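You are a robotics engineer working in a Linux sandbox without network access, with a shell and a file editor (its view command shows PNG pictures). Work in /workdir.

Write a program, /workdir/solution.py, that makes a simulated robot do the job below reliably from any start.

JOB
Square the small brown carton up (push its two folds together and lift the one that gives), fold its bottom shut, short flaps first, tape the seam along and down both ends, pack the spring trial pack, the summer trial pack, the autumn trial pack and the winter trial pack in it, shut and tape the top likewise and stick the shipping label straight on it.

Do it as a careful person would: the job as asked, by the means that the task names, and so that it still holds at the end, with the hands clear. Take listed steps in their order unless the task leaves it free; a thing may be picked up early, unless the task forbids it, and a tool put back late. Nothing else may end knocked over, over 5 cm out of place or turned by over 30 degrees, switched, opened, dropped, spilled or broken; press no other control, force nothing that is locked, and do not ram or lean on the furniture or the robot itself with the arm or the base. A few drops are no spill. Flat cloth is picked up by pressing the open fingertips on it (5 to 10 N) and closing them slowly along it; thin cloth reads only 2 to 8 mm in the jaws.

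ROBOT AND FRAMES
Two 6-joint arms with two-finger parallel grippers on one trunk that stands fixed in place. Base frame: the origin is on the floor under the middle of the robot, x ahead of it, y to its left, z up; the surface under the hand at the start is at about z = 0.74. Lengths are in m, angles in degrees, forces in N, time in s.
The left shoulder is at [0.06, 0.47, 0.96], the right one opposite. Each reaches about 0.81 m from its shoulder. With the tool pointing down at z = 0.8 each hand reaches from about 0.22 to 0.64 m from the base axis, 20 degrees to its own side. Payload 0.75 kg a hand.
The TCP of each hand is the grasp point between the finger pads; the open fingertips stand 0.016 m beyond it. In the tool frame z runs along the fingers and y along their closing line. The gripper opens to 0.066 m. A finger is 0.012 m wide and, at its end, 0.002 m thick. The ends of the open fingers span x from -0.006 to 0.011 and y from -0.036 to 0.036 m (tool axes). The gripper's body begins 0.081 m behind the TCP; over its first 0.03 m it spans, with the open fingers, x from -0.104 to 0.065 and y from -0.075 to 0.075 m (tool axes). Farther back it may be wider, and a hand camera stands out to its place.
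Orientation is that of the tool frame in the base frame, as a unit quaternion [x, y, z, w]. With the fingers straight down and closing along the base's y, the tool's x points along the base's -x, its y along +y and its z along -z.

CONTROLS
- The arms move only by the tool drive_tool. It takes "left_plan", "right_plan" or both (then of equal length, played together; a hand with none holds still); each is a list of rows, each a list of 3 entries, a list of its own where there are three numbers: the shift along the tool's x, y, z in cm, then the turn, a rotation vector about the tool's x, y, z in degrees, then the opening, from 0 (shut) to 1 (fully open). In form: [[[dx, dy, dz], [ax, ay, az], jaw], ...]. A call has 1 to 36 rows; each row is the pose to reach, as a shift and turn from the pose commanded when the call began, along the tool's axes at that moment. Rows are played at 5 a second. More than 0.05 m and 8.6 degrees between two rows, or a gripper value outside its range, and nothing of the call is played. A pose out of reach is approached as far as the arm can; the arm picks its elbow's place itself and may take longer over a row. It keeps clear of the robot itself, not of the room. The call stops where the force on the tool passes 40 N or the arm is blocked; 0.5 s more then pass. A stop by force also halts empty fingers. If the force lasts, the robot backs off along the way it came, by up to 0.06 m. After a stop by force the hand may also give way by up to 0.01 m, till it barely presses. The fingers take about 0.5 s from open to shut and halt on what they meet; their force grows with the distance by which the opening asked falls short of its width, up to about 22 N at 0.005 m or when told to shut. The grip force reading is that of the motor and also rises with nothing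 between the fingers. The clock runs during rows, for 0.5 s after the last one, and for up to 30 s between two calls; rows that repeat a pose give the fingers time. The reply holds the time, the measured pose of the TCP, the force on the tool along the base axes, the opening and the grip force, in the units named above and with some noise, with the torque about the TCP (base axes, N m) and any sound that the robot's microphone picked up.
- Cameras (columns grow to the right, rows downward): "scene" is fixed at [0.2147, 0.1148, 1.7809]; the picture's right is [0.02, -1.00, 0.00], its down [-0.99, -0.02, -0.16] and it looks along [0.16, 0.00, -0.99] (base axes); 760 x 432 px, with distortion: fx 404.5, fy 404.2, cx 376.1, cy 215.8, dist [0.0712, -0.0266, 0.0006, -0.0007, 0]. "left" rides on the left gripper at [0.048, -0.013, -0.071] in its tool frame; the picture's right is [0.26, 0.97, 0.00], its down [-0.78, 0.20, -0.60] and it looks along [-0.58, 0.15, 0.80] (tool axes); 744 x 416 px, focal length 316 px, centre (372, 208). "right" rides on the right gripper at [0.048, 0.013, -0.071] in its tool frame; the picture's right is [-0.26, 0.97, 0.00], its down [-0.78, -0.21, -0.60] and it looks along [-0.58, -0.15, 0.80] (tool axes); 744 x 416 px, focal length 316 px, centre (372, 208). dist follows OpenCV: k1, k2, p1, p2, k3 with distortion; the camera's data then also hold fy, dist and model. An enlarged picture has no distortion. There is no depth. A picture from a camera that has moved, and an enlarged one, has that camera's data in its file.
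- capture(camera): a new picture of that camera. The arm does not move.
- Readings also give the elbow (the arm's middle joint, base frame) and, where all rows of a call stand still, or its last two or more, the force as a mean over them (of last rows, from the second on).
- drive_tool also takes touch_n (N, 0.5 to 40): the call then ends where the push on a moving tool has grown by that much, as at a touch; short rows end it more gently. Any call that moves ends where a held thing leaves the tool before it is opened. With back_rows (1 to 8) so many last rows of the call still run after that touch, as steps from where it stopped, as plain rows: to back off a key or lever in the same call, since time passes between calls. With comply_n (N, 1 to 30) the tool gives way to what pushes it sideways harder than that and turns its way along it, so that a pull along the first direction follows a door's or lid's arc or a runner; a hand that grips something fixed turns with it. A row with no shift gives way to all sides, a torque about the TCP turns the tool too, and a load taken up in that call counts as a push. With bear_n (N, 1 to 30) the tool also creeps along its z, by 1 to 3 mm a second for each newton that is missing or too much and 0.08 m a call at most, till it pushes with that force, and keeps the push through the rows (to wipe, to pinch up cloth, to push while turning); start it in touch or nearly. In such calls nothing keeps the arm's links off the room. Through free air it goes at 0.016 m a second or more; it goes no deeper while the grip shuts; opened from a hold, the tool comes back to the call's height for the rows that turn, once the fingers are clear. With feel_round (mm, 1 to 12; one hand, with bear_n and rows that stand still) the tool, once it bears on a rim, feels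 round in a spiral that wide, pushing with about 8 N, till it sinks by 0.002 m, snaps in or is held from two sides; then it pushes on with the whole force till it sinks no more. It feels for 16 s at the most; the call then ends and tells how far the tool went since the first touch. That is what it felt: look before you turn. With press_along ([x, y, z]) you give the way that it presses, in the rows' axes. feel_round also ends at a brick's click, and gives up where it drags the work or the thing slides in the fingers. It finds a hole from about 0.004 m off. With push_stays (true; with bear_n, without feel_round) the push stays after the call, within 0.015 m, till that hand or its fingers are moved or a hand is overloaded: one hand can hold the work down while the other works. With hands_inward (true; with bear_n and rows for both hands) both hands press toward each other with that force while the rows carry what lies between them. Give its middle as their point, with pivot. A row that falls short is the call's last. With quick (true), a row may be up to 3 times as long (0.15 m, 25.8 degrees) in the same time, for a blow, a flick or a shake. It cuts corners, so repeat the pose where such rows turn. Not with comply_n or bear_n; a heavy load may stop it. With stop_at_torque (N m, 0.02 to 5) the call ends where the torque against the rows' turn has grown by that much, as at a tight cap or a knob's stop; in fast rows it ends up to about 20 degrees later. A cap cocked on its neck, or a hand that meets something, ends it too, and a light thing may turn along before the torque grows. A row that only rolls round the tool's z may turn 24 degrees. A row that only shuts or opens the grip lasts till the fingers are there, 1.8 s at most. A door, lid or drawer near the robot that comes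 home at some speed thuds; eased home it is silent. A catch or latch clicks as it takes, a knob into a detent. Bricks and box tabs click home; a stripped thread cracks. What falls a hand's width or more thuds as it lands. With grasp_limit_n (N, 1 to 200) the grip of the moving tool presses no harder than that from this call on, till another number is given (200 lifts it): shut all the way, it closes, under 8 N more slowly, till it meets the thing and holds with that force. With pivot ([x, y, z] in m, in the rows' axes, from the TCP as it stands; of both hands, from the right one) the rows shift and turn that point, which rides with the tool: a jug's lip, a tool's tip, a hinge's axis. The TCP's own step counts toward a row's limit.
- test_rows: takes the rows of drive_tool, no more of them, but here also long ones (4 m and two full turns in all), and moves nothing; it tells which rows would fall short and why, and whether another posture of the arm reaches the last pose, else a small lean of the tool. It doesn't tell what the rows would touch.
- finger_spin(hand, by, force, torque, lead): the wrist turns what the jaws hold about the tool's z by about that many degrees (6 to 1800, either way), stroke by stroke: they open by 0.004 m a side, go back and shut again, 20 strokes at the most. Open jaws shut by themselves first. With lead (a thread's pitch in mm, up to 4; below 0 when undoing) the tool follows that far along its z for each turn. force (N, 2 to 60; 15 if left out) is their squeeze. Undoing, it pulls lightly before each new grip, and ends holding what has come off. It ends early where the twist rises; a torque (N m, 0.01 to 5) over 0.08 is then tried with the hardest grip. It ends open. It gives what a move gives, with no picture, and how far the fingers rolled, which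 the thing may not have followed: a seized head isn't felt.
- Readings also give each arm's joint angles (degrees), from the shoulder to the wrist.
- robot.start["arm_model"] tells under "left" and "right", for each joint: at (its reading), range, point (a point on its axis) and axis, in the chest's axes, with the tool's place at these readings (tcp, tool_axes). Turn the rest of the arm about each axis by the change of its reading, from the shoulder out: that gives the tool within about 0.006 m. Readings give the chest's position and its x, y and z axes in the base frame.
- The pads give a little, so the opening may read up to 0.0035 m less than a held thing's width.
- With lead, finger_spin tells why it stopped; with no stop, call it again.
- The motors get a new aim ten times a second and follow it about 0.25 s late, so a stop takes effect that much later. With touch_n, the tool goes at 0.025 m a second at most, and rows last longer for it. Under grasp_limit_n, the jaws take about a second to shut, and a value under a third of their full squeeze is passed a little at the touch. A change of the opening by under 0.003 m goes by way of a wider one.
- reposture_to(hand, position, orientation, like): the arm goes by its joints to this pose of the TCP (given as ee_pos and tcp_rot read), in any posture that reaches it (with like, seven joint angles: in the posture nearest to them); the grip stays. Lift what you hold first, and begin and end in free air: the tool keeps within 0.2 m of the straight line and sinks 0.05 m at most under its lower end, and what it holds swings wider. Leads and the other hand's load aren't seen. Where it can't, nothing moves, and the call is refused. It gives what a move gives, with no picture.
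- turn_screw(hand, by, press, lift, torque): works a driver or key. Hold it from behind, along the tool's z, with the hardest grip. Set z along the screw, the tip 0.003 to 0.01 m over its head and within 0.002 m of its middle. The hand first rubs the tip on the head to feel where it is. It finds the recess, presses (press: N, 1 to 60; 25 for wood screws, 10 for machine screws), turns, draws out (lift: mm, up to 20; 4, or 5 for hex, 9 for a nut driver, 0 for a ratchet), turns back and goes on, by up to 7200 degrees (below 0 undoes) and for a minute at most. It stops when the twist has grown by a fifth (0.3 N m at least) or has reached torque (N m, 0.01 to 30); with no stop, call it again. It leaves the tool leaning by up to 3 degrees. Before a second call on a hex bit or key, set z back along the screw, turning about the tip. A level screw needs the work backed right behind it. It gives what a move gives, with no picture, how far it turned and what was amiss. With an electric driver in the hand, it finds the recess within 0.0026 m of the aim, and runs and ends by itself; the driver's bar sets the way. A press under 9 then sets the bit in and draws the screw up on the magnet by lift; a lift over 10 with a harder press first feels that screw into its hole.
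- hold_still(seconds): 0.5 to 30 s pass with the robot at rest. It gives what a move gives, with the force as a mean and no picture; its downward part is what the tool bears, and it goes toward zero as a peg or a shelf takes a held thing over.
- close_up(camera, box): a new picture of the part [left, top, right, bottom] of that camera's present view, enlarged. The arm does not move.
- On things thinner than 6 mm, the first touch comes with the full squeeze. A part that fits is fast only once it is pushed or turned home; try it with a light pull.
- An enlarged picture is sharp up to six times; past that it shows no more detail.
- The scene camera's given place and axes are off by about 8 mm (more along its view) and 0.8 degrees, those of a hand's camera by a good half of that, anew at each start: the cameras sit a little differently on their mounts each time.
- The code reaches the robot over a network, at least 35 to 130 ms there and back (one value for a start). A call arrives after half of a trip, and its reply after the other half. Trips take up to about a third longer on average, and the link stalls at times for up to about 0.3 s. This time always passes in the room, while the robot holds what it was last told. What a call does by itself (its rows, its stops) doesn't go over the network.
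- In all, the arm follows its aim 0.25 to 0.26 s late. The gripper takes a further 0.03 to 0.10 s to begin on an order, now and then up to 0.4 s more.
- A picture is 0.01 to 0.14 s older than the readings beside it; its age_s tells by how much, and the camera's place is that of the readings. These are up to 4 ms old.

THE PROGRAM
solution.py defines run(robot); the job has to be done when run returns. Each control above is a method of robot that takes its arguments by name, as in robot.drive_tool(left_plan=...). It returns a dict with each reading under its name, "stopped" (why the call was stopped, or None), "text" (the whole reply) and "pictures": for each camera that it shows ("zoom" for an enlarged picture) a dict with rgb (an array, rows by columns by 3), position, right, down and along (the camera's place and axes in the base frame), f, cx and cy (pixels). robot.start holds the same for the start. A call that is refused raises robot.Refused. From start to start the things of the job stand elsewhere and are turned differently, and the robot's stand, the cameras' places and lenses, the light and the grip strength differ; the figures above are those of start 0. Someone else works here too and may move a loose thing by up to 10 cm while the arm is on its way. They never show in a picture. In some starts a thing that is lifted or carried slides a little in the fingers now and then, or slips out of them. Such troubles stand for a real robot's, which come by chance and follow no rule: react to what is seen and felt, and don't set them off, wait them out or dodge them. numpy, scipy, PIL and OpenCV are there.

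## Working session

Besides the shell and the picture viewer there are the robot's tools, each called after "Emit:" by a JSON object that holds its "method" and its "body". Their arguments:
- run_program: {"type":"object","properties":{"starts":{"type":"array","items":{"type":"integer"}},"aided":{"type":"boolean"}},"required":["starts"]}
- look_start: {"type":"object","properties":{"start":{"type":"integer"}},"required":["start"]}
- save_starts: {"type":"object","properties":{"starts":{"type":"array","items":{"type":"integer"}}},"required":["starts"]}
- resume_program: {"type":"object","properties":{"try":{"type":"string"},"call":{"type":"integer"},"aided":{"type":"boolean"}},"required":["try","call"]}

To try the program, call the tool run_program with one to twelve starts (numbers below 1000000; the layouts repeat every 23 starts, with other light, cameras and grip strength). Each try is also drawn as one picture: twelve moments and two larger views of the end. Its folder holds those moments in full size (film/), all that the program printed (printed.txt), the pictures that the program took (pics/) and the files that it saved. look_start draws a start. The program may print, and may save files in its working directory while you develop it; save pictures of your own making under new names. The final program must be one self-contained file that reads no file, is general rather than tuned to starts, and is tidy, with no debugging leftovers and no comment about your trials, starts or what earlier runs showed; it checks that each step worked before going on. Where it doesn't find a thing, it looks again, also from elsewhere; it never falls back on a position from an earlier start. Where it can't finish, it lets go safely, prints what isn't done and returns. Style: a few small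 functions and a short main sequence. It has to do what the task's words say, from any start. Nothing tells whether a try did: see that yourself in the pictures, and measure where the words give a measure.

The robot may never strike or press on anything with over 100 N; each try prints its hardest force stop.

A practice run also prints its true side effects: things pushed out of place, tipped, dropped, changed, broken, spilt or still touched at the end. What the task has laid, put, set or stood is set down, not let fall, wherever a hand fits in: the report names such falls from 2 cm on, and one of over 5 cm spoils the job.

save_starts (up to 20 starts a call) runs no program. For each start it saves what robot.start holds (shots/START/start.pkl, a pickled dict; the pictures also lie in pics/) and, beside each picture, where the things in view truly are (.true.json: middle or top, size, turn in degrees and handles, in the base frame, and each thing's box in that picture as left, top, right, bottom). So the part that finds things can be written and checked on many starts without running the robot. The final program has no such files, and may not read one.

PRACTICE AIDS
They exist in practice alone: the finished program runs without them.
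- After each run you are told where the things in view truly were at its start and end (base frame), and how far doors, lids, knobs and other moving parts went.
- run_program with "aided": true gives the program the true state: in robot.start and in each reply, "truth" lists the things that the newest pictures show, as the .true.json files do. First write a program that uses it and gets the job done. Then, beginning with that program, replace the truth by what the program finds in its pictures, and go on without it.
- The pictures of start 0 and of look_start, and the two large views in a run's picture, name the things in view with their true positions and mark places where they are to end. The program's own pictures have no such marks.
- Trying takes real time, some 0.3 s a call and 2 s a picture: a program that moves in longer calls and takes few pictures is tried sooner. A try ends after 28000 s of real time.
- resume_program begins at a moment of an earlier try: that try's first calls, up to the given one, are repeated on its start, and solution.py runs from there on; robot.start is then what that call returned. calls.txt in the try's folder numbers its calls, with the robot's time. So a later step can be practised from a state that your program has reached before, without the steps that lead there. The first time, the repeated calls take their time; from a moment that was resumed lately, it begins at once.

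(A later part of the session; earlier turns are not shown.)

```bash
cd /workdir; sed -n 340,636p src/job.py
```

```text
        by = np.clip(1.1 * by + np.clip(by, -4, 4), -56, 56)                  # the soft arms fall short

        def at(side, C, t, z):
            a, b = apply(C, [0.075, 0, 0.012]), apply(goal, [0.075, 0, 0.012])
            toward, span = 90 * mirror(side) + by * (t - 0.5), np.interp(np.linalg.norm(a - shoulder(side)), [0.75, 0.83], [0.1, 0.16])
            p = a + t * (b - a) + [-span * cosd(toward), -span * sind(toward), z]
            return finger(p, 50 * mirror(side), np.interp(np.linalg.norm(p - shoulder(side)), [0.62, 0.73], [25, 47]))

        C = approach(rig, lambda: eye.tube()[0], C, lambda s, C: at(s, C, 0, 0.1), 0.0)
        both(rig, at, (C, 0, 0.008))
        off = bear(rig, 15, left=-Z, right=-Z)
        both(rig, lambda s, t: off[s] @ at(s, C, t, 0.008), *[(t,) for t in np.linspace(0, 1, 7)], (1,), step=0.012)
        both(rig, at, (C, 1, 0.1))
        park(rig)
    raise Failed("the flat carton has not followed the hands")


def fingertip(rig, side):
    """Where the outer fingertip of a hand at a fold is read to be."""
    return apply(rig.pose(side), [0, -mirror(side) * rig.width(side) / 2, TIP])


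def table_level(rig, *sides):
    """Touch the table; returns the height above it that is then read for the fingertips."""
    bear(rig, 12, **{s: -Z for s in sides})
    level = {s: fingertip(rig, s)[2] - TABLE for s in sides}
    if max(level.values()) > 0.015:
        raise Failed("the table is not under the fingers")
    return level


def close_in(rig, pose, heights, along):
    """Slant down and inward in short steps, so that no joint sticks, until both fingertips meet the folds at these heights.

    Returns the heights and the distance from the folds that were then aimed at."""
    aims = {s: z + 0.003 for s, z in heights.items()}
    rig.move(**{s: [pose(s, 0.03, z + 0.016), pose(s, 0.042, z + 0.014), pose(s, 0.034, z)] for s, z in aims.items()}, step=0.012)
    for out in (0.028, 0.022, 0.016, *np.arange(0.01, -0.024, -0.005)):
        errors = {s: TABLE + z - fingertip(rig, s)[2] for s, z in heights.items()}
        aims = {s: np.clip(z + np.clip(0.7 * errors[s], -0.005, 0.0015), heights[s] - 0.01, heights[s] + 0.009) for s, z in aims.items()}
        rig.move(**{s: pose(s, out, z) for s, z in aims.items()}); log("   in %.3f" % out, *[np.round([1000 * (aims[s] - heights[s]), 1000 * (fingertip(rig, s)[2] - TABLE - heights[s]), rig.force(s) @ along], 1) for s in SIDES], np.linalg.norm(fingertip(rig, "left") - fingertip(rig, "right")).round(4))
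        if out < 0.012 and (rig.force("right") - rig.force("left")) @ along > 11:
            return aims, out
    raise Failed("a finger has slipped over its fold")


def push_folds(rig, eye):
    """Push the two folds together and lift the right one, which gives; the carton then stays a little open."""
    def pad(C, out, z, lean=30, rolled=0.0):
        """The left hand's outer finger at the left fold; rolling takes the other finger out of the wall's way."""
        T = finger([-LENGTH / 2 - out - 0.005 * rolled, 0, z], -20 * rolled, lean, 80 * rolled - 90)
        return C @ T @ shift(0, -JAW / 2, 0), 1.0

    def lift(C, out, z, angle=0):
        p = [LENGTH / 2 + WIDTH * cosd(angle) + out, 0, WIDTH * sind(angle) - 0.0003 * angle + z]
        return C @ finger(p, 180, np.interp(angle, [28, 50], [8, 25]), 90), 0.0

    def beside(side, C, out, z):
        return (pad if side == "left" else lift)(C, out, z)

    def squeeze(*ways):
        """Each way is the angle, the force and the left hand's attitude; returns how far apart the folds then are."""
        plans = {"left": [], "right": []}
        for angle, force, *attitude in ways:
            D = C @ shift(WIDTH / 2 * (1 - cosd(min(angle, 42))), 0, 0)
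            down = 5 if attitude else 0.2 * force
            for s, (T, jaw), F in (("left", pad(D, 0, aims["left"], *attitude), force * C[:3, 0] - down * Z),
                                   ("right", lift(D, 0, aims["right"], angle), -force * C[:3, 0])):
                plans[s].append((pushing(rig, s, off[s] @ T, F), jaw))
        rig.move(**plans, step=0.007, angle=6)
        return np.linalg.norm(fingertip(rig, "left") - fingertip(rig, "right"))

    C = approach(rig, lambda: eye.tube()[0], drag_flat(rig, eye), lambda s, C: beside(s, C, 0.024, 0.1)[0], 0.0)
    both(rig, beside, (C, 0.024, 0.008))
    level = table_level(rig, *SIDES); log(level)
    for height in (0.004, 0.005, 0.003):                  # the fold gives only if it is pushed between its two layers
        heights = {"left": level["left"] + height, "right": level["right"] + 0.0045}
        aims, out = close_in(rig, lambda s, out, z: beside(s, C, out, z), heights, C[:3, 0])
        off = {s: shift(mirror(s) * (out + 0.012) * C[:3, 0]) for s in SIDES}
        squeeze((0, 14))
        off = {s: T @ off[s] for s, T in bear(rig, 19, 2, left=C[:3, 0] - 0.2 * Z, right=-C[:3, 0]).items()}; log("h", fingertip(rig, "left")[2] - TABLE - level["left"], *[off[s][:3, 3] for s in SIDES]); eye.note(0)
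        if (rig.force("right") - rig.force("left")) @ C[:3, 0] < 24:
            raise Failed("a finger has slipped over its fold")
        flat = np.linalg.norm(fingertip(rig, "left") - fingertip(rig, "right"))
        now = squeeze((10, 14), (21, 14)); log("span", flat, flat - now); eye.note(21)
        if now < flat - 0.002:
            break
        squeeze((10, 10), (0, 4), (0, -8))
    else:
        raise Failed("the fold has not given")
    force = 7
    for ways in ([(22, 30 - 7 * t, t) for t in np.linspace(0, 1, 6)], [(32, 23, 1)], [(44, 25, 1)], [(56, 31, 1)], [(68, 36, 1)], [(80, 38, 1)]):
        squeeze(*[(angle, force, *attitude) for angle, *attitude in ways]); eye.note(ways[0][0]); log("      force", round(force, 1))
        force += 0.7 * (6 + 70 / ways[0][0] - rig.force("right") @ C[:3, 0])
    squeeze((60, force - 5, 36, 1), (42, force - 7, 33, 1))
    C = C @ shift(0.019, 0, 0)
    rig.move([pad(C, out, z, 30, 1) for out, z in ((0.01, 0.005), (0.03, 0.02), (0.04, 0.11))],
             [lift(C, *way) for way in ((0.008, 0, 28), (0.035, 0.006, 22), (0.035, 0.09, 22))], step=0.015)
    park(rig)


def overbend(rig, eye, C, start):
    """Raise the right fold between the open fingers and, bearing down on it, swing the carton well past square."""
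    def brace(C, out, z):
        return C @ finger([-LENGTH / 2 - out, 0, z], -10, 38, -60), 0.0

    def astride(C, angle, drop, out=0.0):
        steep = max(angle, 60)
        u = LENGTH / 2 + WIDTH * cosd(angle) - min(drop, 0.027) * cosd(steep) / sind(steep)
        return C @ finger([u + out, 0, max(0.025, WIDTH * sind(angle) - drop)], 180, 30, 90) @ shift(0, JAW / 2, 0)

    def beside(side, C, z):
        return brace(C, 0.016, z) if side == "left" else (astride(C, start, 0.038 - z, 0.035), 1.0)

    def swing(force, *ways):
        rig.go("right", *[pushing(rig, "right", off @ astride(C, *way), -force * C[:3, 0]) for way in ways], step=0.008)

    C, off = approach(rig, lambda: eye.tube()[0], C, lambda s, C: beside(s, C, 0.1)[0]), np.eye(4)
    both(rig, beside, (C, 0.008))
    table_level(rig, "left")
    C = C @ shift(-0.012, 0, 0)
    swing(7, *[(angle, 0.017) for angle in (start, 35, 48, 60) if angle >= start])
    for _ in range(8):
        u, _, z = apply(inv(C), fingertip(rig, "right")) - apply(inv(C), fingertip(rig, "left"))
        angle = heading([u - LENGTH, z]); eye.note(round(angle))
        if angle > 84:
            break
        off = shift((rig.aim["right"][:3, 3] - astride(C, angle, 0.017)[:3, 3]) * [1, 1, 0])
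        swing(0, (min(angle + 12, 91), 0.017))
    else:
        raise Failed("the walls do not come upright")
    swing(0, (88, 0.03))
    off = bear(rig, 19, right=-Z)["right"] @ shift(off[:3, 3] / 2); eye.note(90)
    top = fingertip(rig, "right")[2]
    rig.go("left", brace(C, 0.04, 0.015), brace(C, 0.11, 0.11), step=0.015); eye.note(91)
    for angle in (104, 116, 124, 131, 137, 143):          # the walls stop dead at 135 degrees
        swing(0, (angle - 4, 0.03), (angle, 0.03)); eye.note(angle); log("    sunk", top - fingertip(rig, "right")[2])
        if top - fingertip(rig, "right")[2] > 0.036:
            break
        off = bear(rig, 18, 1, right=-Z)["right"] @ off
    off = np.eye(4)
    swing(0, (120, 0.027), (100, 0.02, 0.005), (80, 0.01, 0.015), (80, -0.05, 0.03))
    park(rig)


def square_up(rig, eye):
    C, angle = eye.tube(changed=True)
    if angle < 9:
        push_folds(rig, eye)
        C, angle = eye.tube(changed=True)
    elif angle < 45 and not close(C, site(eye, *OPENING), 0.05, 18):
        drag_flat(rig, eye)
        C, angle = eye.tube()
    if 9 <= angle < 65:
        overbend(rig, eye, C, angle)
        C, angle = eye.tube(changed=True)
    if angle < 65:
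        raise Failed("the carton has sprung back")


def stand_up(rig, eye):
    """Take the squared carton by its two near short flaps and stand it up with these flaps on top."""
    def middle():
        C, angle = eye.tube()
        return C @ shift(0.085 * cosd(angle), 0, 0.076)

    def grip(side, M, back=0.0, jaw=0.0):
        lean = np.interp(eye.edge, [0.27, 0.315], [55, 68])
        return M @ finger([mirror(side) * 0.11, -0.095, 0.015], 90 + 12 * mirror(side), lean) @ shift(0, 0, -back), jaw

    M = approach(rig, middle, middle(), lambda s, M: grip(s, lifted(M, 0.1), 0.07)[0])
    both(rig, grip, (lifted(M, 0.022), 0.045, 1.0))
    both(rig, grip, (lifted(M, 0.005), 0, 1.0), step=0.012)
    rig.move(0.0, 0.0)
    if min(rig.width(s) for s in SIDES) < 0.001:
        raise Failed("a short flap is not between the fingers")
    foot = FLAP + HEIGHT / 2
    goal = shift(0, -0.018, foot) @ site(eye, *FOLDING) @ turn(Z, -3)
    swing = [lifted(T, TABLE + 0.03 + foot * sind(a) + WIDTH / 2 * cosd(a) - T[2, 3]) @ turn(X, -a)
             for T, a in zip(between(M, goal, 1, 1, 6), range(15, 91, 15))]
    both(rig, grip, (lifted(M, 0.04),), *[(T,) for T in swing], step=0.015, angle=5)
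    eye.standing = lifted(goal, UPSIDE_DOWN - foot)
    both(rig, grip, (lifted(goal, 0.003) @ turn(X, -90),), step=0.008)
    rig.move(1.0, 1.0)
    both(rig, grip, (shift(-0.012, 0, 0.05) @ goal @ turn(X, -82), 0.015, 1.0), step=0.015)
    park(rig)


def stand_on_end(rig, eye):
    if eye.standing is None:
        stand_up(rig, eye)
    eye.box(OPEN)


# -------------------------------------------------------- moving the carton

def upright(B):
    return B[2, 3] < TABLE + UPRIGHT + 0.01


def bring(rig, eye, state, goal, reach=0.02, angle=7):
    """Pinch the carton by its end walls and shift it until it stands at the goal; returns where it stands."""
    squeeze, up = (0.02, 0.006) if eye.packed else (0.013, 0.015)

    def pinch(side, B, inset, up=0.0):
        lean, swing, roll = (42, np.interp(eye.edge, [0.26, 0.32], [15, 26]), 180) if side == "right" else (30, 0, 0)
        wall = [mirror(side) * (HINGE[0] + BOARD / 2 - inset), 0, 0]
        return B @ shift(0, 0, up - HEIGHT / 2) @ turn(X, swing) @ finger(wall, inward(side), lean, roll)

    B = eye.box(state)[0]
    goal = aim = lifted(site(eye, *goal), B[2, 3] - TABLE)
    for _ in range(3):
        if close(B, goal, reach, angle):
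            return B
        B = approach(rig, lambda: eye.box(state)[0], B, lambda s, B: pinch(s, B, -0.04, 0.11))
        both(rig, pinch, (B, -0.025))
        both(rig, pinch, (B, squeeze), step=0.008)
        both(rig, pinch, *[(T, squeeze, up) for T in [B] + between(B, aim, 1, 10)], (aim, squeeze), step=0.012, angle=5)
        both(rig, pinch, (aim, 0), (aim, -0.028), step=0.008)
        both(rig, pinch, (aim, -0.028, 0.1))
        park(rig)
        B = eye.box(state, aim)[0]
        aim = shift(np.clip(goal[:3, 3] - B[:3, 3], -0.02, 0.02) / 2) @ goal
    if not close(B, goal, 2 * reach, 2 * angle):
        raise Failed("the carton has not followed the hands")
    return B


def roll_over(rig, eye):
    """Pinch the end walls between the shut fingertips, lift the carton and roll it onto its taped bottom."""
    def pinch(side, M, angle, inset=0.018):
        wall = [mirror(side) * (HINGE[0] + BOARD / 2 - inset), 0, 0]
        return M @ turn(X, -angle) @ finger(wall, inward(side), 90 - 38 * cosd(angle), 90 * mirror(side))

    B = bring(rig, eye, SHUT, FOLDING)
    B = approach(rig, lambda: eye.box(SHUT)[0], B, lambda s, B: pinch(s, lifted(B, 0.044), 0, -0.045), 0.0)
    start, end = B @ shift(0, -0.003, -0.061), lifted(site(eye, *PACKING), 0.07)
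    high = lifted(end, 0.105)
    both(rig, pinch, (start, 0, -0.025))
    both(rig, pinch, (start, 0), step=0.008)
    both(rig, pinch, (lifted(start, 0.025), 0), (high, 0), step=0.02)
    both(rig, pinch, *[(high, a) for a in np.linspace(0, 180, 27)[1:]], angle=8.5)
    eye.standing = lifted(end, UPRIGHT - 0.07)
    both(rig, pinch, (lifted(end, 0.03), 180), step=0.02)
    both(rig, pinch, (end, 180), (end, 180, 0), (end, 180, -0.025), step=0.008)
    both(rig, pinch, (lifted(end, 0.17), 180, -0.05))
    park(rig)


def turn_over(rig, eye):
    if not upright(eye.standing):
        roll_over(rig, eye)
    if eye.tape_on_top(eye.box(OPEN)[0]).mean() > 0.7:
        eye.standing = lifted(eye.standing, UPSIDE_DOWN - UPRIGHT)
        raise Failed("the carton has not turned with the hands")


# ------------------------------------------------------------------- flaps

def edge_grip(side, B, angle, u=0.085, jaw=0.0):
    """A hand on its own end of a long flap that is folded by the angle: the left takes the far flap."""
    m = mirror(side)
    return B @ shift(0, -m * HINGE[1], 0) @ turn(X, -m * angle) @ finger([m * u, 0, 0.05], inward(side), 78, 180), jaw


def fold_short_flaps(rig, eye, B, give):
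    """Push both short flaps down; the right hand, astride the near long flap, then rolls that over them."""
    def left(B, u, z, jaw=1.0):
        return B @ finger([-u, 0.03 - jaw * JAW / 2, z], 0, 55, 180), jaw

    def right(B, u, z, jaw=1.0, angle=0):
        return B @ shift(0, -HINGE[1], z) @ turn(X, -angle) @ finger([u, 0, 0.0003 * angle], 180, 48, 180), jaw

    def push(side, B, a, up=0.0, out=0.0):
        u, z = HINGE[0] + out - 0.04 * sind(a) + 0.004 * cosd(a), 0.04 * cosd(a) + 0.004 * sind(a) - 0.005
        return (left if side == "left" else right)(B, u, z + up)

    B = approach(rig, lambda: eye.box(OPEN)[0], B, lambda s, B: push(s, B, 0, 0.09, 0.035)[0])
    both(rig, push, (B, 0, 0.01, 0.025))
    both(rig, push, (B, 0, 0.008), (B, 25, 0.005), (B, 50), (B, 75, -0.002), (B, 90, -0.01), step=0.008); eye.note("short")
    rig.move([left(B, 0.07, -0.011, j) for j in (0.8, 0.6, 0.4, 0.2, 0, 0)] + [left(B, 0.066, -0.018 - give, 0)],
             [right(B, 0.073, -0.007 - give, j) for j in (0.85, 0.7, 0.55, 0.4, 0.25, 0.16)] + [right(B, 0.074, -0.012 - give, 0.16)], step=0.008)
    rig.go("right", right(B, 0.074, -0.015 - give, 0.16, 32), right(B, 0.074, -0.01 - give, 0.16, 50), 0.05, step=0.008, angle=5); eye.note("tucked")
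    rig.go("left", left(B, 0.085, 0.015, 0), left(B, 0.14, 0.04, 0), step=0.015)
    return B, [right(B, 0.074, -0.012 - give, 0.12, 34), right(B, 0.074, -0.005, 0.16, 18), right(B, 0.08, 0.012, 0.4, 18)]


def fold_long_flaps(rig, eye, B, far, unroll):
    """Roll both long flaps down by their ends, so that their creases give."""
    def grips(side, *angles):
        return [edge_grip(side, B, a) for a in angles]

    rig.go("left", edge_grip("left", B, far, 0.145, 0.8), step=0.015)
    rig.go("left", edge_grip("left", B, far, jaw=0.8), 0.0, step=0.012)
    if not 0.001 < rig.width("left") < 0.012:
        raise Failed("the far long flap is not between the fingers")
    rig.go("left", *grips("left", *np.linspace(far, 42, 5)[1:]), step=0.008, angle=6)
```

```bash
cd /workdir; sed -n 1,300p src/eye.py
```

```text
# ------------------------------------------------------------------ seeing

COLOURS = {"table": (0, 0), "grey": (0.14, -0.14), "carton": (0.34, -0.49), "tape": (0.52, -0.86), "red": (1.04, -0.22),
           "spring": (-0.32, -0.81), "summer": (0.35, -1.5), "autumn": (0.75, -1.0), "winter": (-0.38, 0.33)}   # log of red and blue over green, less the table's
BROWN, TAPE = {"carton": 1, "tape": 0.2}, {"tape": 1, "autumn": 1, "carton": -0.5}
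FINGERS = np.array([[x, way * y, z] for xs, y, z in (((0.008, -0.001), 0.001, 0.0145), ((0.0147, -0.0123), 0.0142, -0.0155))
                    for way in (1, -1) for x in xs])                  # corners of the shut fingers' ends
SQUARE = np.array([[-1, -1], [1, -1], [1, 1], [-1, 1]]) / 2


def grid(xs, ys, z):
    return np.stack(np.broadcast_arrays(np.array(xs)[:, None], np.array(ys), z), -1)


def bulk(side, q):
    """Balls (x, y, z, radius) that hold an arm and its gripper, without the fingers."""
    elbow, wrist, T = links(side, q)
    path = [shoulder(side), elbow[:3, 3], wrist[:3, 3], apply(T, -0.12 * Z)]
    middles = np.vstack([np.linspace(a, b, 7) for a, b in zip(path, path[1:])])
    return np.vstack([np.c_[middles, np.linspace(0.06, 0.04, 21)], np.c_[apply(T, BODY), np.full(len(BODY), 0.025)]])


def clearance(origin, points, balls):
    """How far the lines of sight from the origin to the points stay clear of the balls."""
    rays = (points - origin) / np.linalg.norm(points - origin, axis=1, keepdims=True)
    return (np.linalg.norm(np.cross(rays[:, None], balls[:, :3] - origin), axis=2) - balls[:, 3]).min(axis=1)


class View:
    """A picture and its camera."""

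    def __init__(self, picture, error=np.eye(4), tint=None):
        self.rgb = picture["rgb"]
        self.camera = error @ tool(picture["position"], picture["along"], y=picture["down"])
        self.focal, self.centre = np.array([picture["f"], picture.get("fy", picture["f"])]), np.array([picture["cx"], picture["cy"]])
        self.lens = picture.get("dist", np.zeros(5))
        self.size = np.array(self.rgb.shape[1::-1])
        smooth = cv2.GaussianBlur(self.rgb.astype(np.float32), (0, 0), 0.8)
        self.light = smooth.mean(axis=2)
        self.chroma = np.log((smooth[..., ::2] + 2) / (smooth[..., 1:2] + 2))
        self.hidden = np.zeros(self.light.shape, np.uint8)
        self.tint = tint or self.table_colour()

    def project(self, points):
        p = (np.asarray(points) - self.camera[:3, 3]) @ self.camera[:3, :3]
        p = p[..., :2] / np.maximum(p[..., 2:], 0.01)
        r = np.minimum((p * p).sum(axis=-1, keepdims=True), 1.5)
        return self.centre + self.focal * p * (1 + r * (self.lens[0] + r * (self.lens[1] + r * self.lens[4])))

    def holds(self, points):
        return (np.abs(self.project(points) / self.size - 0.5) < 0.49).all()

    def scale(self, point):
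        """Pixels per metre at a point."""
        return float(self.focal[0] / np.linalg.norm(point - self.camera[:3, 3]))

    def sample(self, image, points):
        return cv2.remap(image, self.project(points).astype(np.float32), None, cv2.INTER_LINEAR)

    def table_colour(self):
        """Chroma and brightness of the table, which tell the camera's colour cast and exposure."""
        points = grid(np.arange(0.33, 0.62, 0.005), np.arange(-0.55, 0.45, 0.005), TABLE)
        chroma, light = self.sample(self.chroma, points), self.sample(self.light, points)
        lit = light > 0.5 * np.percentile(light[light > 0], 75)
        counts, reds, blues = np.histogram2d(*chroma[lit].T, bins=50, range=[[-0.4, 0.1], [-0.15, 0.35]])
        common = cv2.GaussianBlur(counts, (0, 0), 2) * np.exp(5 * (blues[:-1] - reds[:-1, None]))      # the table is bluer than the arms
        i, j = np.unravel_index(common.argmax(), common.shape)
        blue = lit & (np.linalg.norm(chroma - [reds[i], blues[j]], axis=2) < 0.09)
        return np.median(chroma[blue], axis=0), np.median(light[blue])

    def hide(self, balls):
        for *middle, radius in balls:
            cv2.circle(self.hidden, tuple(self.project(middle).astype(int).tolist()), int(1.1 * radius * self.scale(middle)), 1, -1)

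    def votes(self, **worth):
        """For each pixel, how much it speaks for a thing; worth gives that by colour. The arms speak neither way."""
        worth = {"table": -1.0, "grey": -0.7, **worth}
        plane = grid(np.arange(-2, 2, 0.02), np.arange(-2, 2, 0.02), 0)[..., :2] - COLOURS["grey"]
        odds = {name: sum(np.exp(-np.linalg.norm(plane - depth * (np.array(colour) - COLOURS["grey"]), axis=2) / 0.025) for depth in (0.9, 1.25))
                for name, colour in COLOURS.items()}
        total, where = sum(odds.values()), ((self.chroma - self.tint[0] + 2) / 0.02)[..., ::-1].astype(np.float32)
        vote, grey = (cv2.remap((share / total).astype(np.float32), where, None, cv2.INTER_LINEAR)
                      for share in (sum(worth.get(name, -0.3) * odds[name] for name in odds if name != "grey"), odds["grey"]))
        white = np.clip(4 * (self.light / self.tint[1] - 1.05), 0, 1)
        return vote + grey * (white * worth.get("white", worth["grey"]) + (1 - white) * worth["grey"] * (1 - self.hidden))

    def silhouette(self, parts, shrink=1):
        """Where a shape is seen that is made of convex parts, each given by its corners."""
        mask = np.zeros(-(-self.size[::-1] // shrink), np.uint8)
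        for part in np.round(16 * (self.project(parts) - (shrink - 1) / 2) / shrink).astype(np.int32):
            cv2.fillConvexPoly(mask, cv2.convexHull(part), 1, shift=4)
        return mask

    def fit(self, votes, shape, start, spread, rounds=16):
        """The numbers for which the shape covers the most votes, and how many these are."""
        small = cv2.resize(votes, tuple((-(-self.size // 2)).tolist()), interpolation=cv2.INTER_AREA)
        start, spread = np.array(start, float), np.array(spread, float)

        def score(x):
            return float(small[self.silhouette(shape(*(start + spread * x)), 2).view(bool)].sum()) - 2 * x @ x

        random, mean, cover = np.random.default_rng(0), np.zeros(len(start)), np.eye(len(start))
        for _ in range(rounds):
            best = np.array(sorted(random.multivariate_normal(mean, cover, 12 + 4 * len(start)), key=score)[-3 - len(start):])
            cover = 0.55 * cover + 0.45 * (best - mean).T @ (best - mean) / len(best)
            mean = best.mean(axis=0)
        return start + spread * mean, score(mean)

    def match(self, votes, parts):
        """How well a shape and the votes agree: 1 if they fill it and end at its outline."""
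        inside = self.silhouette(parts)
        reach = 2 * int(0.012 * self.scale(np.mean(parts, axis=(0, 1)))) + 1
        around = cv2.dilate(inside, np.ones((reach, reach), np.uint8)) > inside
        own = np.maximum(votes[inside > 0], 0).sum()
        return float(own / (1 + np.abs(votes[inside > 0]).sum() + 2 * np.maximum(votes[around], 0).sum()))

    def scan(self, votes, size, z, xs, ys, yaws):
        """Place (x, y, yaw) of the level rectangle of this size that holds the most votes and has the fewest around it."""
        xs, ys = (np.arange(low - size[0], high + size[0], 0.004) for low, high in (xs, ys))
        flat, n = self.sample(votes, grid(xs, ys, z)), int(size[0] / 0.004)
        reach = 0.004 * np.arange(-n * 3 // 4 - 4, n * 3 // 4 + 5)
        found = []
        for yaw in yaws:
            out = (np.abs(apply(turn(Z, -yaw), grid(reach, reach, 0))[..., :2]) - np.array(size) / 2).max(axis=2)
            score = (cv2.filter2D(flat, -1, np.float32(out < 0)) - cv2.filter2D(np.maximum(flat, 0), -1, np.float32(np.abs(out - 0.01) < 0.008)))[n:-n, n:-n]
            i, j = np.unravel_index(score.argmax(), score.shape)
            found.append((score[i, j], xs[i + n], ys[j + n], yaw))
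        return max(found)[1:]

    def wedge(self, corners, tip, reach):
        """The pixel of a dark wedge's tip, looked for around where its corners (those at the tip first) are expected, and how sure it is."""
        mm, corners = self.scale(corners[0]) / 1000, self.project(corners)
        hull, end = cv2.convexHull(np.float32(corners), returnPoints=False)[:, 0], corners[:4].mean(axis=0)
        colour = cv2.GaussianBlur(np.float32(self.rgb), (0, 0), 1.2)
        tone = np.log(colour.mean(axis=2) + 1.2 * np.ptp(colour, axis=2) + 8)
        slope = np.array([cv2.Sobel(tone, -1, 1, 0), cv2.Sobel(tone, -1, 0, 1)]) * mm / 4
        slope /= np.linalg.norm(slope, axis=0) + 0.25
        steps = np.arange(-int(1000 * reach * mm), int(1000 * reach * mm) + 1)
        score, total = np.zeros((len(steps),) * 2), 1e-6
        for i, j in zip(hull, np.roll(hull, -1)):
            along, length = unit(corners[j] - corners[i]), np.linalg.norm(corners[j] - corners[i])
            for p in corners[i] + np.arange(0.7 * mm, length * (min(i, j) < 4), 1.4 * mm)[:, None] * along:
                weight = np.exp(-np.linalg.norm(p - end) / mm / 18)
                across = [cv2.getRectSubPix(part, score.shape, tuple(p)) for part in slope]
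                score, total = score + weight * (across[0] * along[1] - across[1] * along[0]), total + weight
        v, u = np.unravel_index(cv2.GaussianBlur(score, (0, 0), 1).argmax(), score.shape)
        return self.project(tip) + steps[[u, v]], score[v, u] / total


# ------------------------------------------------------------------ shapes

def block(T, size):
    """Corners of a block that stands at T."""
    return apply(T, np.array([[*corner, z] for corner in SQUARE for z in (0, 1)]) * size)


def drum(T, radius, low, high):
    return apply(T, [[radius * cosd(a), radius * sind(a), z] for a in range(0, 360, 20) for z in (low, high)])


def lying(x, y, yaw, angle):
    """Frame of the lying carton's lower long wall, given the place of the carton's middle."""
    return place(x, y, yaw) @ shift(-WIDTH / 2 * cosd(angle), 0, 0)


def tube_shape(x, y, yaw, angle):
    corners = block(np.eye(4), [LENGTH + 0.005, HEIGHT + 2 * FLAP, 1])
    corners = corners * [1, 1, 0.005] + corners[:, 2:] * WIDTH * [cosd(angle), 0, sind(abs(angle))]
    return apply(lying(x, y, yaw, angle), [corners])


def box_shape(z, x, y, yaw, skew, *flaps):
    """The standing carton with its upper hinges at z; its near, right, far and left flaps are folded in by their angles."""
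    hinges = np.c_[SQUARE * (2 * np.array(HINGE) + BOARD), np.zeros(4)] @ [[1, 0, 0], [sind(skew), cosd(skew), 0], [0, 0, 1]]
    ends, down, flaps = np.roll(hinges, -1, axis=0), (TABLE - z) * Z, np.array(flaps)[:, None]
    along = (ends - hinges) / np.linalg.norm(ends - hinges, axis=1, keepdims=True)
    up = FLAP * (cosd(flaps) * Z + sind(flaps) * along[:, [1, 0, 2]] * [-1, 1, 0])
    a, b = hinges + 0.004 * along, ends - 0.004 * along
    parts = [np.stack([hinges, ends, ends + down, hinges + down], axis=1), np.stack([a, b, b + up, a + up], axis=1)]
    return apply(place(x, y, yaw, z), np.vstack(parts + [[hinges + down]] * int(z < TABLE + UPRIGHT + 0.01)))


def gun_shape(G):
    """The red parts of the tape gun: the hub of its roll and its handle."""
    return np.array([drum(G, 0.0365, 0.024, 0.026), np.resize(block(G @ shift(-0.125, -0.0247, -0.014), [0.13, 0.019, 0.028]), (36, 3))])


def tape_shape(G):
    """The tape on the gun: its roll, the gun's roller and the stretch between them."""
    stretch = apply(G, [[x, y, z] for x, y in ((0.054, -0.008), (0.106, -0.049)) for z in (-0.024, 0.024)])
    return np.array([drum(G, 0.055, -0.024, 0.024), drum(G @ shift(ROLLER), 0.0115, -0.024, 0.024), np.resize(stretch, (36, 3))])


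# ----------------------------------------------------------- finding things

class Eye:
    """Finds the things of the job, mostly in close-ups of the scene camera."""

    def __init__(self, rig):
        self.rig, self.error, self.whole = rig, np.eye(4), View(rig.look("scene"))
        self.tints, self.edge, self.random = {"scene": self.whole.tint}, None, np.random.default_rng(0)
        self.lying, self.standing = None, None            # the carton as it was last seen
        self.gun_place = None                             # from where the tape gun was taken, until it is back there
        self.packed = {}                                  # for each pack in the carton, its end and its height

    def view(self, points=None, margin=0.04):
        """A new picture of the whole scene, or a close-up of these points."""
        box = None
        if points is not None:
            points, size = np.reshape(points, (-1, 3)), self.whole.size
            p = self.whole.project(points)
            half = size * np.max([*((np.ptp(p, axis=0) / 2 + margin * self.whole.scale(points[0])) / size), 1 / 12])
            if half[0] < 0.45 * size[0]:
                middle = np.clip((p.min(axis=0) + p.max(axis=0)) / 2, half, size - half)
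                box = np.r_[middle - half, middle + half].astype(int).tolist()
        view = View(self.rig.look("scene", box), self.error, self.tints["scene"])
        for s in SIDES:
            view.hide(bulk(s, self.rig.angles(s)))
            view.hide([[*apply(self.rig.pose(s), [0, y * self.rig.width(s), z]), 0.02 - z / 3] for y in (-0.5, 0.5) for z in (0, -0.035)])
        return view

    def hand_view(self, side):
        view = View(self.rig.look(side), self.rig.pose(side) @ inv(self.rig.reading(side)), self.tints.get(side))
        view.hidden[:] = 1
        return view

    def from_above(self, side, x, y):
        """A picture of a place on the table, taken by a hand."""
        away = np.array([x, y, 0]) - shoulder(side) * [1, 1, 0]
        p = shoulder(side) + unit(away) * np.clip(np.linalg.norm(away) - 0.22, 0.2, 0.42) + 0.07 * Z
        self.rig.fly(**{side: finger(p, heading(away), 0)}, jaw=1.0)
        view = self.hand_view(side)
        park(self.rig, side)
        return view

    def search(self, what, find, side, *places):
        """Find a thing with the scene camera or, failing that, with a hand's camera from above these places."""
        found = find(self.view(), self.view)
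        for x, y in places:
            if found is None:
                view = self.from_above(side, x, y)
                found = find(view, lambda *_: view)
        if found is None:
            raise Failed(what + " is not seen")
        return found

    # calibration

    def choose_rest(self):
        """Have the right arm wait farther out if it would hide the table from the scene camera."""
        work = np.vstack([grid(np.arange(0.27, 0.62, 0.04), np.arange(-0.5, 0.46, 0.04), 0.78).reshape(-1, 3),
                          grid(np.arange(0.24, 0.52, 0.02), np.arange(-0.22, 0.14, 0.02), 0.9).reshape(-1, 3)])
        rests = [self.rig.rest["right"]] + [finger([0.06 + 0.22 * cosd(a), -0.47 - 0.22 * sind(a), 1.0], -a, 30) for a in (25, 50, 75, 95)]
        hidden = [np.mean(clearance(self.whole.camera[:3, 3], work, bulk("right", posture("right", T))) < 0) for T in rests]
        self.rig.rest["right"] = rests[np.argmin(hidden + 0.015 * np.arange(len(rests)))]

    def showings(self, side):
        """Varied poses in which the scene camera sees the shut fingertips from the side."""
        m, origin, other, poses = mirror(side), self.whole.camera[:3, 3], SIDES[side == "left"], []
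        for x, y, z, toward, lean, roll in self.random.uniform([0.28, -0.02, 0.89, -30, 15, -130], [0.52, 0.46, 0.97, 110, 80, 130], (500, 6)):
            T = finger([x, -m * y, z], m * toward, lean, m * roll)
            q, p = posture(side, T), self.whole.project(T[:3, 3])
            if (margin(q) > 12 and q[2] < 140 and abs(q[3]) < 100 and q[4] > 15 and lowest(T) > 0.88
                    and (np.abs(p / self.whole.size - 0.5) < 0.42).all() and np.linalg.norm(np.cross(unit(T[:3, 3] - origin), T[:3, 2])) > 0.65
                    and clearance(origin, T[None, :3, 3], np.vstack([bulk(side, q), bulk(other, self.rig.angles(other))])) > 0):
                poses.append((T, q))
        chosen = poses[:1]
        while len(chosen) < min(9, len(poses)):
            chosen.append(max(poses, key=lambda a: min(np.linalg.norm((a[1] - q) * [2, 2, 2, 1, 1, 0.3]) for _, q in chosen)))
        return [T for T, _ in sorted(chosen, key=lambda a: a[1][5])]

    def show(self, side):
        """Show the fingertips to the scene camera; returns the readings and the picture for each pose."""
        rig, shown = self.rig, []
        for T in self.showings(side):
            rig.fly(**{side: T}, jaw=0.0)
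            shown.append((side, rig.reading(side), rig.angles(side), self.view(rig.reading(side)[:3, 3], 0.08)))
        park(rig, side)
        return shown

    def calibrate(self, shown):
        """Learn the errors of the scene camera's pose and of the joint readings from where the fingertips are seen."""
        def errors(x):
            x, origin = x * np.r_[[0.008] * 3, [0.6] * 3, [0.9, 0.3, 0.4, 2.0, 1.3, 0] * 2], shift(self.whole.camera[:3, 3])
            return origin @ twist(x) @ inv(origin), dict(zip(SIDES, x[6:].reshape(2, 6)))

        def expected(x):
            error, bias = errors(x)
            return [(view, inv(error) @ biased(s, T, bias[s], q)) for s, T, q, view in shown]

        def misses(x):
            return np.array([(view.project(apply(T, TIP * Z)) - p) / view.scale(T[:3, 3]) for (view, T), p in zip(expected(x), tips)])

        x = np.zeros(18)
        for reach in (0.05, 0.008):
            tips, sure = map(np.array, zip(*[view.wedge(apply(T, FINGERS), apply(T, TIP * Z), reach) for view, T in expected(x)]))
            weight = np.clip(sure / 0.3 - 1, 0, 1)[:, None] / 0.0006
            for loss in ("soft_l1", "cauchy"):
```

```bash
cd /workdir; sed -n 300,520p src/eye.py; cat src/things.py src/main.py
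```

```text
            for loss in ("soft_l1", "cauchy"):
                x = least_squares(lambda x: np.r_[(weight * misses(x)).ravel(), x], x, loss=loss, f_scale=2.0, xtol=1e-3).x
        good = [s for (s, *_), miss, score in zip(shown, misses(x), sure) if np.linalg.norm(miss) < 0.002 and score > 0.38]; log("  cal", ''.join(s[0] for s in good), (1000 * np.linalg.norm(misses(x), axis=1)).round(1), 'sure %.2f' % np.median(sure))
        if min(good.count(s) for s in SIDES) < 5:
            raise Failed("the fingertips are not seen well enough")
        self.error, self.rig.bias = errors(x)

    def find_edge(self):
        """Learn where the table's near edge is."""
        self.whole, xs = self.view(), np.arange(0.16, 0.4, 0.002)
        table = self.whole.sample(self.whole.votes(table=1, grey=-1), grid(xs, np.arange(-0.3, 0.45, 0.004), TABLE))
        self.edge = xs[np.argmin(np.cumsum((table > 0.3).mean(axis=1) - 0.15))]

    def trim_wrist(self, side):
        """Learn the error of the last joint's reading from how the lying carton is turned in the hand's picture."""
        for _ in range(3):
            self.tube()
            view = self.from_above(side, *self.lying[:2])
            self.tints[side], votes = view.tint, view.votes(**BROWN)
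            x = view.fit(votes, lambda *p: tube_shape(*p, self.lying[3]), self.lying[:3], [0.015, 0.015, 6], 12)[0]; log("  trim", side, x - self.lying[:3], view.match(votes, tube_shape(*x, self.lying[3])))
            if view.match(votes, tube_shape(*x, self.lying[3])) > 0.8 and close(place(*x), place(*self.lying[:3]), 0.045, 15):
                self.rig.bias[side][5] += mirror(side) * (x[2] - self.lying[2])
                return

    # packs

    def pack_votes(self, view, name):
        """Votes for a pack's colour and for the print that this colour surrounds."""
        votes = view.votes(**{**dict.fromkeys(PACKS, -0.1), name: 1, "white": 0.1, "tape": 0.5 if name == "autumn" else 0, "grey": -0.4})
        least = np.full_like(votes, -1)
        for patch in cv2.findContours(np.uint8(votes > 0.5), cv2.RETR_EXTERNAL, cv2.CHAIN_APPROX_SIMPLE)[0]:
            cv2.fillConvexPoly(least, cv2.convexHull(patch), 0.5)
        return np.maximum(votes, least)

    def fit_pack(self, view, name, P, lies, spread):
        """The best of the ways in which a pack may lie near P (turn and size): how well it matches, its frame and its size."""
        votes, fits = self.pack_votes(view, name), []
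        for by, size in lies:
            x, score = view.fit(votes, lambda *x: [block(place(*x), size)], numbers(P @ turn(Z, by)), [spread, spread, 1500 * spread], 12)
            fits.append((score, view.match(votes, [block(place(*x), size)]), place(*x), size))
        return max(fits, key=lambda fit: fit[0])[1:]

    def spot_pack(self, view, name):
        x = view.scan(self.pack_votes(view, name), PACK[:2], TABLE + 0.025, (0.2, 0.72), (-0.25, 0.5), range(0, 180, 15))
        return self.fit_pack(view, name, place(*x), [(0, PACK), (90, PACK)], 0.008)

    def pack(self, name):
        """Where a pack is, and its size as it lies."""
        def find(view, closer):
            match, P, _ = self.spot_pack(view, name)
            if match > 0.35:
                view = closer(block(P, PACK))
                fit = self.fit_pack(view, name, P, [(0, PACK)], 0.005)
                for orders in ([[0, 1, 2]], [[0, 1, 2], [2, 1, 0], [2, 0, 1]]):          # flat, then also on a side or on end
                    if fit[0] < 0.9:
                        fit = self.fit_pack(view, name, fit[1], [(by, PACK[order]) for by in (0, 90) for order in orders], 0.008)
                self.match = fit[0]
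                return fit[1:] if fit[0] > 0.65 else None

        return self.search("the %s pack" % name, find, "left", (0.4, 0.35), (0.45, 0.1), (0.6, 0.3))

    def pack_stays(self, name, P, size):
        """Whether the left hand's camera sees the pack where it was found."""
        match, Q, _ = self.fit_pack(self.hand_view("left"), name, P, [(0, size)], 0.008); log("  stays", round(match, 2), np.array(numbers(inv(P) @ Q)))
        return match > 0.6 and close(P, Q, 0.018, 12)

    def obstacles(self, name):
        """Frames and sizes of the label feeder and of the packs on the table, but for this one."""
        view = self.view()
        found = [self.spot_pack(view, other) for other in PACKS if other != name and other not in self.packed]
        L = place(*self.spot_label(view))
        return [(P, size) for match, P, size in found if match > 0.35] + [(L, [*LABEL, FEEDER[2]]), (L @ shift(0.026, 0, 0), FEEDER)]

    def in_carton(self, name):
        """Whether the colour of a pack shows in the open carton."""
        B = self.standing

        def area(view):
            inside = view.sample(view.votes(**{name: 1}), apply(B, grid(np.arange(-0.1, 0.1, 0.002), np.arange(-0.07, 0.07, 0.002), -0.04))); log("  inside", name, (inside > 0.5).sum() * 0.002**2)
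            return (inside > 0.5).sum() * 0.002**2

        return area(self.view(block(B, [LENGTH, WIDTH, 0]))) > 0.0015 or area(self.from_above("left", *(B[:2, 3] + [0.1, -0.12]))) > 0.001

    # carton

    def find_tube(self):
        """Search the table for the lying carton, which may have been moved, turned or opened since it was last seen."""
        view = self.view()
        votes, last = view.votes(**BROWN), self.lying
        yaws = np.arange(-180, 0, 8) if last is None else last[2] + np.arange(-80, 81, 8)
        starts = [[*view.scan(votes, (0.37, 0.25), TABLE + 0.02, (0.25, 0.6), (-0.35, 0.2), yaws), 2]]
        starts += [] if last is None else [[*last[:3], angle] for angle in (25, 75)]
        x = max((view.fit(votes, tube_shape, x, [0.025, 0.025, 8, 3 + x[3] / 6], 12) for x in starts), key=lambda fit: fit[1])[0]
        if last is None:                        # the print tells the long wall from the short one
            ink = [view.sample(view.light, apply(lying(*x), grid(np.arange(u, u + 0.1, 0.002), np.arange(-0.03, 0.03, 0.002), 0.01))).std() for u in (0.1, -0.05)]
            x[2] += 180 * (ink[1] > ink[0])
        return x

    def tube(self, changed=False):
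        """The lying carton: the frame of its lower long wall and the angle of its short walls."""
        for afresh in (changed or self.lying is None, True, True):
            x = self.find_tube() if afresh else self.lying
            view = self.view(tube_shape(*x))
            votes = view.votes(**BROWN)
            x, _ = view.fit(votes, tube_shape, x, [0.012, 0.012, 4, 8]); self.match = view.match(votes, tube_shape(*x))
            if view.match(votes, tube_shape(*x)) > 0.85:
                self.lying = x
                return lying(*x), abs(x[3])
        raise Failed("the lying carton is not seen clearly")

    def box(self, state, near=None):
        """The frame of the standing carton, and the angles of its two long flaps, near and far."""
        def shape(*x):
            return box_shape(B[2, 3], *x)

        B = self.standing if near is None else near
        flaps, spread = {OPEN: ([0, 0, -10, 0], [8, 8, 15, 8]), FOLDED: ([38, 86, 38, 86], [10, 1, 10, 1]), SHUT: ([88, 90, 88, 90], [2, 1, 2, 1])}[state]
        for reach in (0.02, 0.06):
            view = self.view(shape(*numbers(B), 0, *flaps), 3 * reach)
            votes = view.votes(**BROWN, white=0 if state == SHUT else -0.7)
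            x = view.fit(votes, lambda *p: shape(*p, 0, *flaps), numbers(B), [reach, reach, 6 + 200 * reach], 10)[0]
            x, _ = view.fit(votes, shape, [*x, 0, *flaps], [0.005, 0.005, 3, 8 if state == OPEN else 2, *spread], 18); self.match = view.match(votes, shape(*x)); self.x = x
            if view.match(votes, shape(*x)) > (0.8 if reach < 0.05 else 0.6):
                self.standing = place(*x[:3], B[2, 3])
                return self.standing, [self.flap_angle(view, B[2, 3], x[:4], k, x[4 + k]) for k in (0, 2)]
        raise Failed("the carton does not stand as it should")

    def flap_angle(self, view, z, x, k, outline):
        """A flap's angle, told by the dark line of its free edge or else by the carton's outline."""
        size = 2 * int(0.0035 * view.scale(np.array([*x[:2], z]))) + 1
        lines = cv2.morphologyEx(np.log(view.light + 6), cv2.MORPH_BLACKHAT, np.ones((size, size), np.uint8))
        angles = outline + np.arange(-24, 25, 1.5)
        edges = np.array([np.linspace(*box_shape(z, *x, a, a, a, a)[4 + k, 2:], 42)[1:-1] for a in angles])
        seen = 1.0 - view.sample(view.hidden, edges)
        dark = (view.sample(cv2.GaussianBlur(np.minimum(lines, 0.6), (0, 0), size / 6), edges) * seen).sum(axis=1) / (seen.sum(axis=1) + 5)
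        dark *= 1 - np.abs(angles - outline) / 150
        return angles[dark.argmax()] - 2 if dark.max() > 0.1 else outline

    def tape_on_top(self, B):
        """For points along the seam, whether tape is seen there."""
        view = self.view(block(B, [LENGTH, WIDTH, 0]))
        strip = view.sample(view.votes(**TAPE), apply(B, grid(np.arange(-0.1, 0.101, 0.005), np.arange(-0.012, 0.013, 0.003), BOARD)))
        return (strip > 0).mean(axis=1) > 0.5

    def tape_on_wall(self, side, B):
        """Whether a hand's camera sees tape running down the end wall before it."""
        view, wall = self.hand_view(side), B @ shift(mirror(side) * (HINGE[0] + BOARD / 2), 0, 0) @ turn(Y, 90)
        strip = view.sample(view.votes(**TAPE), apply(wall, grid(np.arange(0.012, 0.04, 0.003), np.arange(-0.012, 0.013, 0.003), 0))); log("  wall", side, ''.join('#' if t else '.' for t in (view.sample(view.votes(**TAPE), apply(wall, grid(np.arange(-0.02, 0.075, 0.003), np.arange(-0.012, 0.013, 0.003), 0))) > 0).mean(axis=1) > 0.5))
        return (strip > 0).mean() > 0.5

    # tape gun and label

    def fit_gun(self, view, G, turns=(0,)):
        votes = view.votes(red=1)
        fits = [view.fit(votes, lambda *x: gun_shape(place(*x, G[2, 3])), numbers(G @ turn(Z, by)), [0.01, 0.01, 10], 12) for by in turns]
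        G = place(*max(fits, key=lambda fit: fit[1])[0], G[2, 3])
        return view.match(votes, gun_shape(G)), G

    def gun(self):
        """The frame of the lying tape gun, in the middle of its roll; x points to its nose."""
        def find(view, closer):
            x, y, _ = view.scan(view.votes(red=1), (0.06, 0.06), TABLE + 0.055, (0.3, 0.75), (-0.65, -0.2), [0])
            _, G = self.fit_gun(view, place(x, y, 10, TABLE + 0.029), (-30, 0, 30))
            if view.holds(gun_shape(G)):
                match, G = self.fit_gun(closer(gun_shape(G), 0.02), G); self.match = match
                return G if match > 0.7 else None

        return self.search("the tape gun", find, "right", (0.5, -0.47), (0.5, -0.25), (0.65, -0.5))

    def gun_stays(self, G):
        """Whether the right hand's camera sees the tape gun where it was found."""
        match, H = self.fit_gun(self.hand_view("right"), G); log("  stays", round(match, 2), np.array(numbers(inv(G) @ H)))
        return match > 0.6 and close(G, H, 0.03, 10)

    def seam(self, view, B):
        """How far aside the right end of the seam's dark line, or of the tape on it, is seen from where it should be."""
        across, found = np.arange(-0.05, 0.05, 0.0005), []
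        for by in range(-3, 4):
            top = apply(B @ turn(Z, by, 0.1 * X), grid(np.arange(-0.035, 0.075, 0.002), across, BOARD / 2))
            line = cv2.morphologyEx(np.log(view.sample(view.light, top) + 6), cv2.MORPH_BLACKHAT, np.ones((1, 15), np.uint8))
            red = view.sample(view.chroma, top)[..., 0] - view.tint[0][0] - COLOURS["carton"][0]
            score = (line + 8 * cv2.blur(np.clip(red, 0.03, 0.12), (97, 1), borderType=cv2.BORDER_REPLICATE)).mean(axis=0)
            found.append((score.max() - 0.003 * abs(by), across[score.argmax()]))
        return max(found)[1]

    def held_gun(self, G, B):
        """The frame of the gun, which hovers near G over the seam but may have swung in the fingers, and that swing."""
        def frame(swing, aside, out=0.0):
            return G @ turn(Y, swing, (HANDLE + ROLLER) / 2) @ shift(out, 0, aside)

        view = self.hand_view("left")
        votes = view.votes(**{**TAPE, "carton": -0.2})
        x, _ = view.fit(votes, lambda *x: tape_shape(frame(*x)), [2, -0.003, 0], [8, 0.016, 0.008]); self.match = view.match(votes, tape_shape(frame(*x)))
        if view.match(votes, tape_shape(frame(*x))) < 0.6 or abs(x[0]) > 22:
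            raise Failed("the tape gun does not sit well in the hand")
        return shift(-self.seam(view, B) * B[:3, 1]) @ frame(*x[:2]), x[0]

    def spot_label(self, view):
        return view.scan(view.votes(white=1, grey=-0.2), LABEL, TABLE + FEEDER[2], (0.45, 0.75), (0.05, 0.45), range(-45, 46, 9))

    def fit_label(self, view, L, spread):
        def shape(*x):
            return [block(place(*x, L[2, 3]), [*LABEL, 0])]

        votes = view.votes(white=1, grey=-0.4)
        x, _ = view.fit(votes, shape, numbers(L), [spread, spread, 5], 12); self.match = view.match(votes, shape(*x))
        log("  label match %.2f" % self.match)
        return place(*x, L[2, 3]) if view.match(votes, shape(*x)) > 0.65 else None

    def label_on(self, L):
        """The label's frame, if it lies near L."""
        return self.fit_label(self.view(block(L, [LENGTH, WIDTH, 0])), L, 0.01)

    def label(self):
        """The label's frame on its feeder; x points away from its free end."""
        def find(view, closer):
            L = place(*self.spot_label(view), TABLE + FEEDER[2])
            return self.fit_label(closer(block(L, [*LABEL, 0])), L, 0.006)

        return self.search("the label", find, "left", (0.6, 0.25), (0.55, 0.4))


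# ------------------------------------------------------------------ things

LENGTH, WIDTH, HEIGHT, FLAP, BOARD = 0.22, 0.15, 0.101, 0.075, 0.0035
HINGE = (0.1118, 0.0768)               # from the carton's middle to the hinges of its short and its long flaps
UPRIGHT, UPSIDE_DOWN = HEIGHT + 0.004, HEIGHT + FLAP + 0.001       # heights of the upper hinges, where the carton's frame is
OPEN, FOLDED, SHUT = "open", "folded", "shut"
PACKS = ("spring", "summer", "autumn", "winter")
PACK = np.array([0.052, 0.09, 0.04])
LABEL = (0.114, 0.076)
FEEDER = np.array([0.12, 0.118, 0.075])
BODY = np.array([[x, y * side, z] for side in (-1, 0, 1) for x, y, z in (                # corners of the gripper's body
    (0.015, 0.075, -0.068), (-0.015, 0.075, -0.068), (0.068, 0.03, -0.065), (0.045, 0.03, -0.05), (-0.104, 0.02, -0.09), (-0.06, 0.02, -0.09))])
PRONGS = np.array([[x, side * (0.0404 - 0.44 * z), z] for side in (-1, 1) for x in (-0.012, 0.014)       # outsides of the open fingers
                   for z in (0.0145, -0.005, -0.02, -0.035, -0.05)])
HANDLE, ROLLER = np.array([-0.078, -0.024, 0]), np.array([0.106, -0.06, 0])     # from the middle of the gun's roll
GUN_WEIGHT = 5.0


def run(robot):
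    rig = Rig(robot)
    eye = Eye(rig)
    for done, (_, step, *arguments) in enumerate(STEPS):
        try:
            persist(rig, eye, step, *arguments)
        except (Failed, robot.Refused):
            print("Not done: " + ", ".join(dict.fromkeys(what for what, *_ in STEPS[done:])) + ".")
            return
    print("The carton is packed, taped and labelled.")
```

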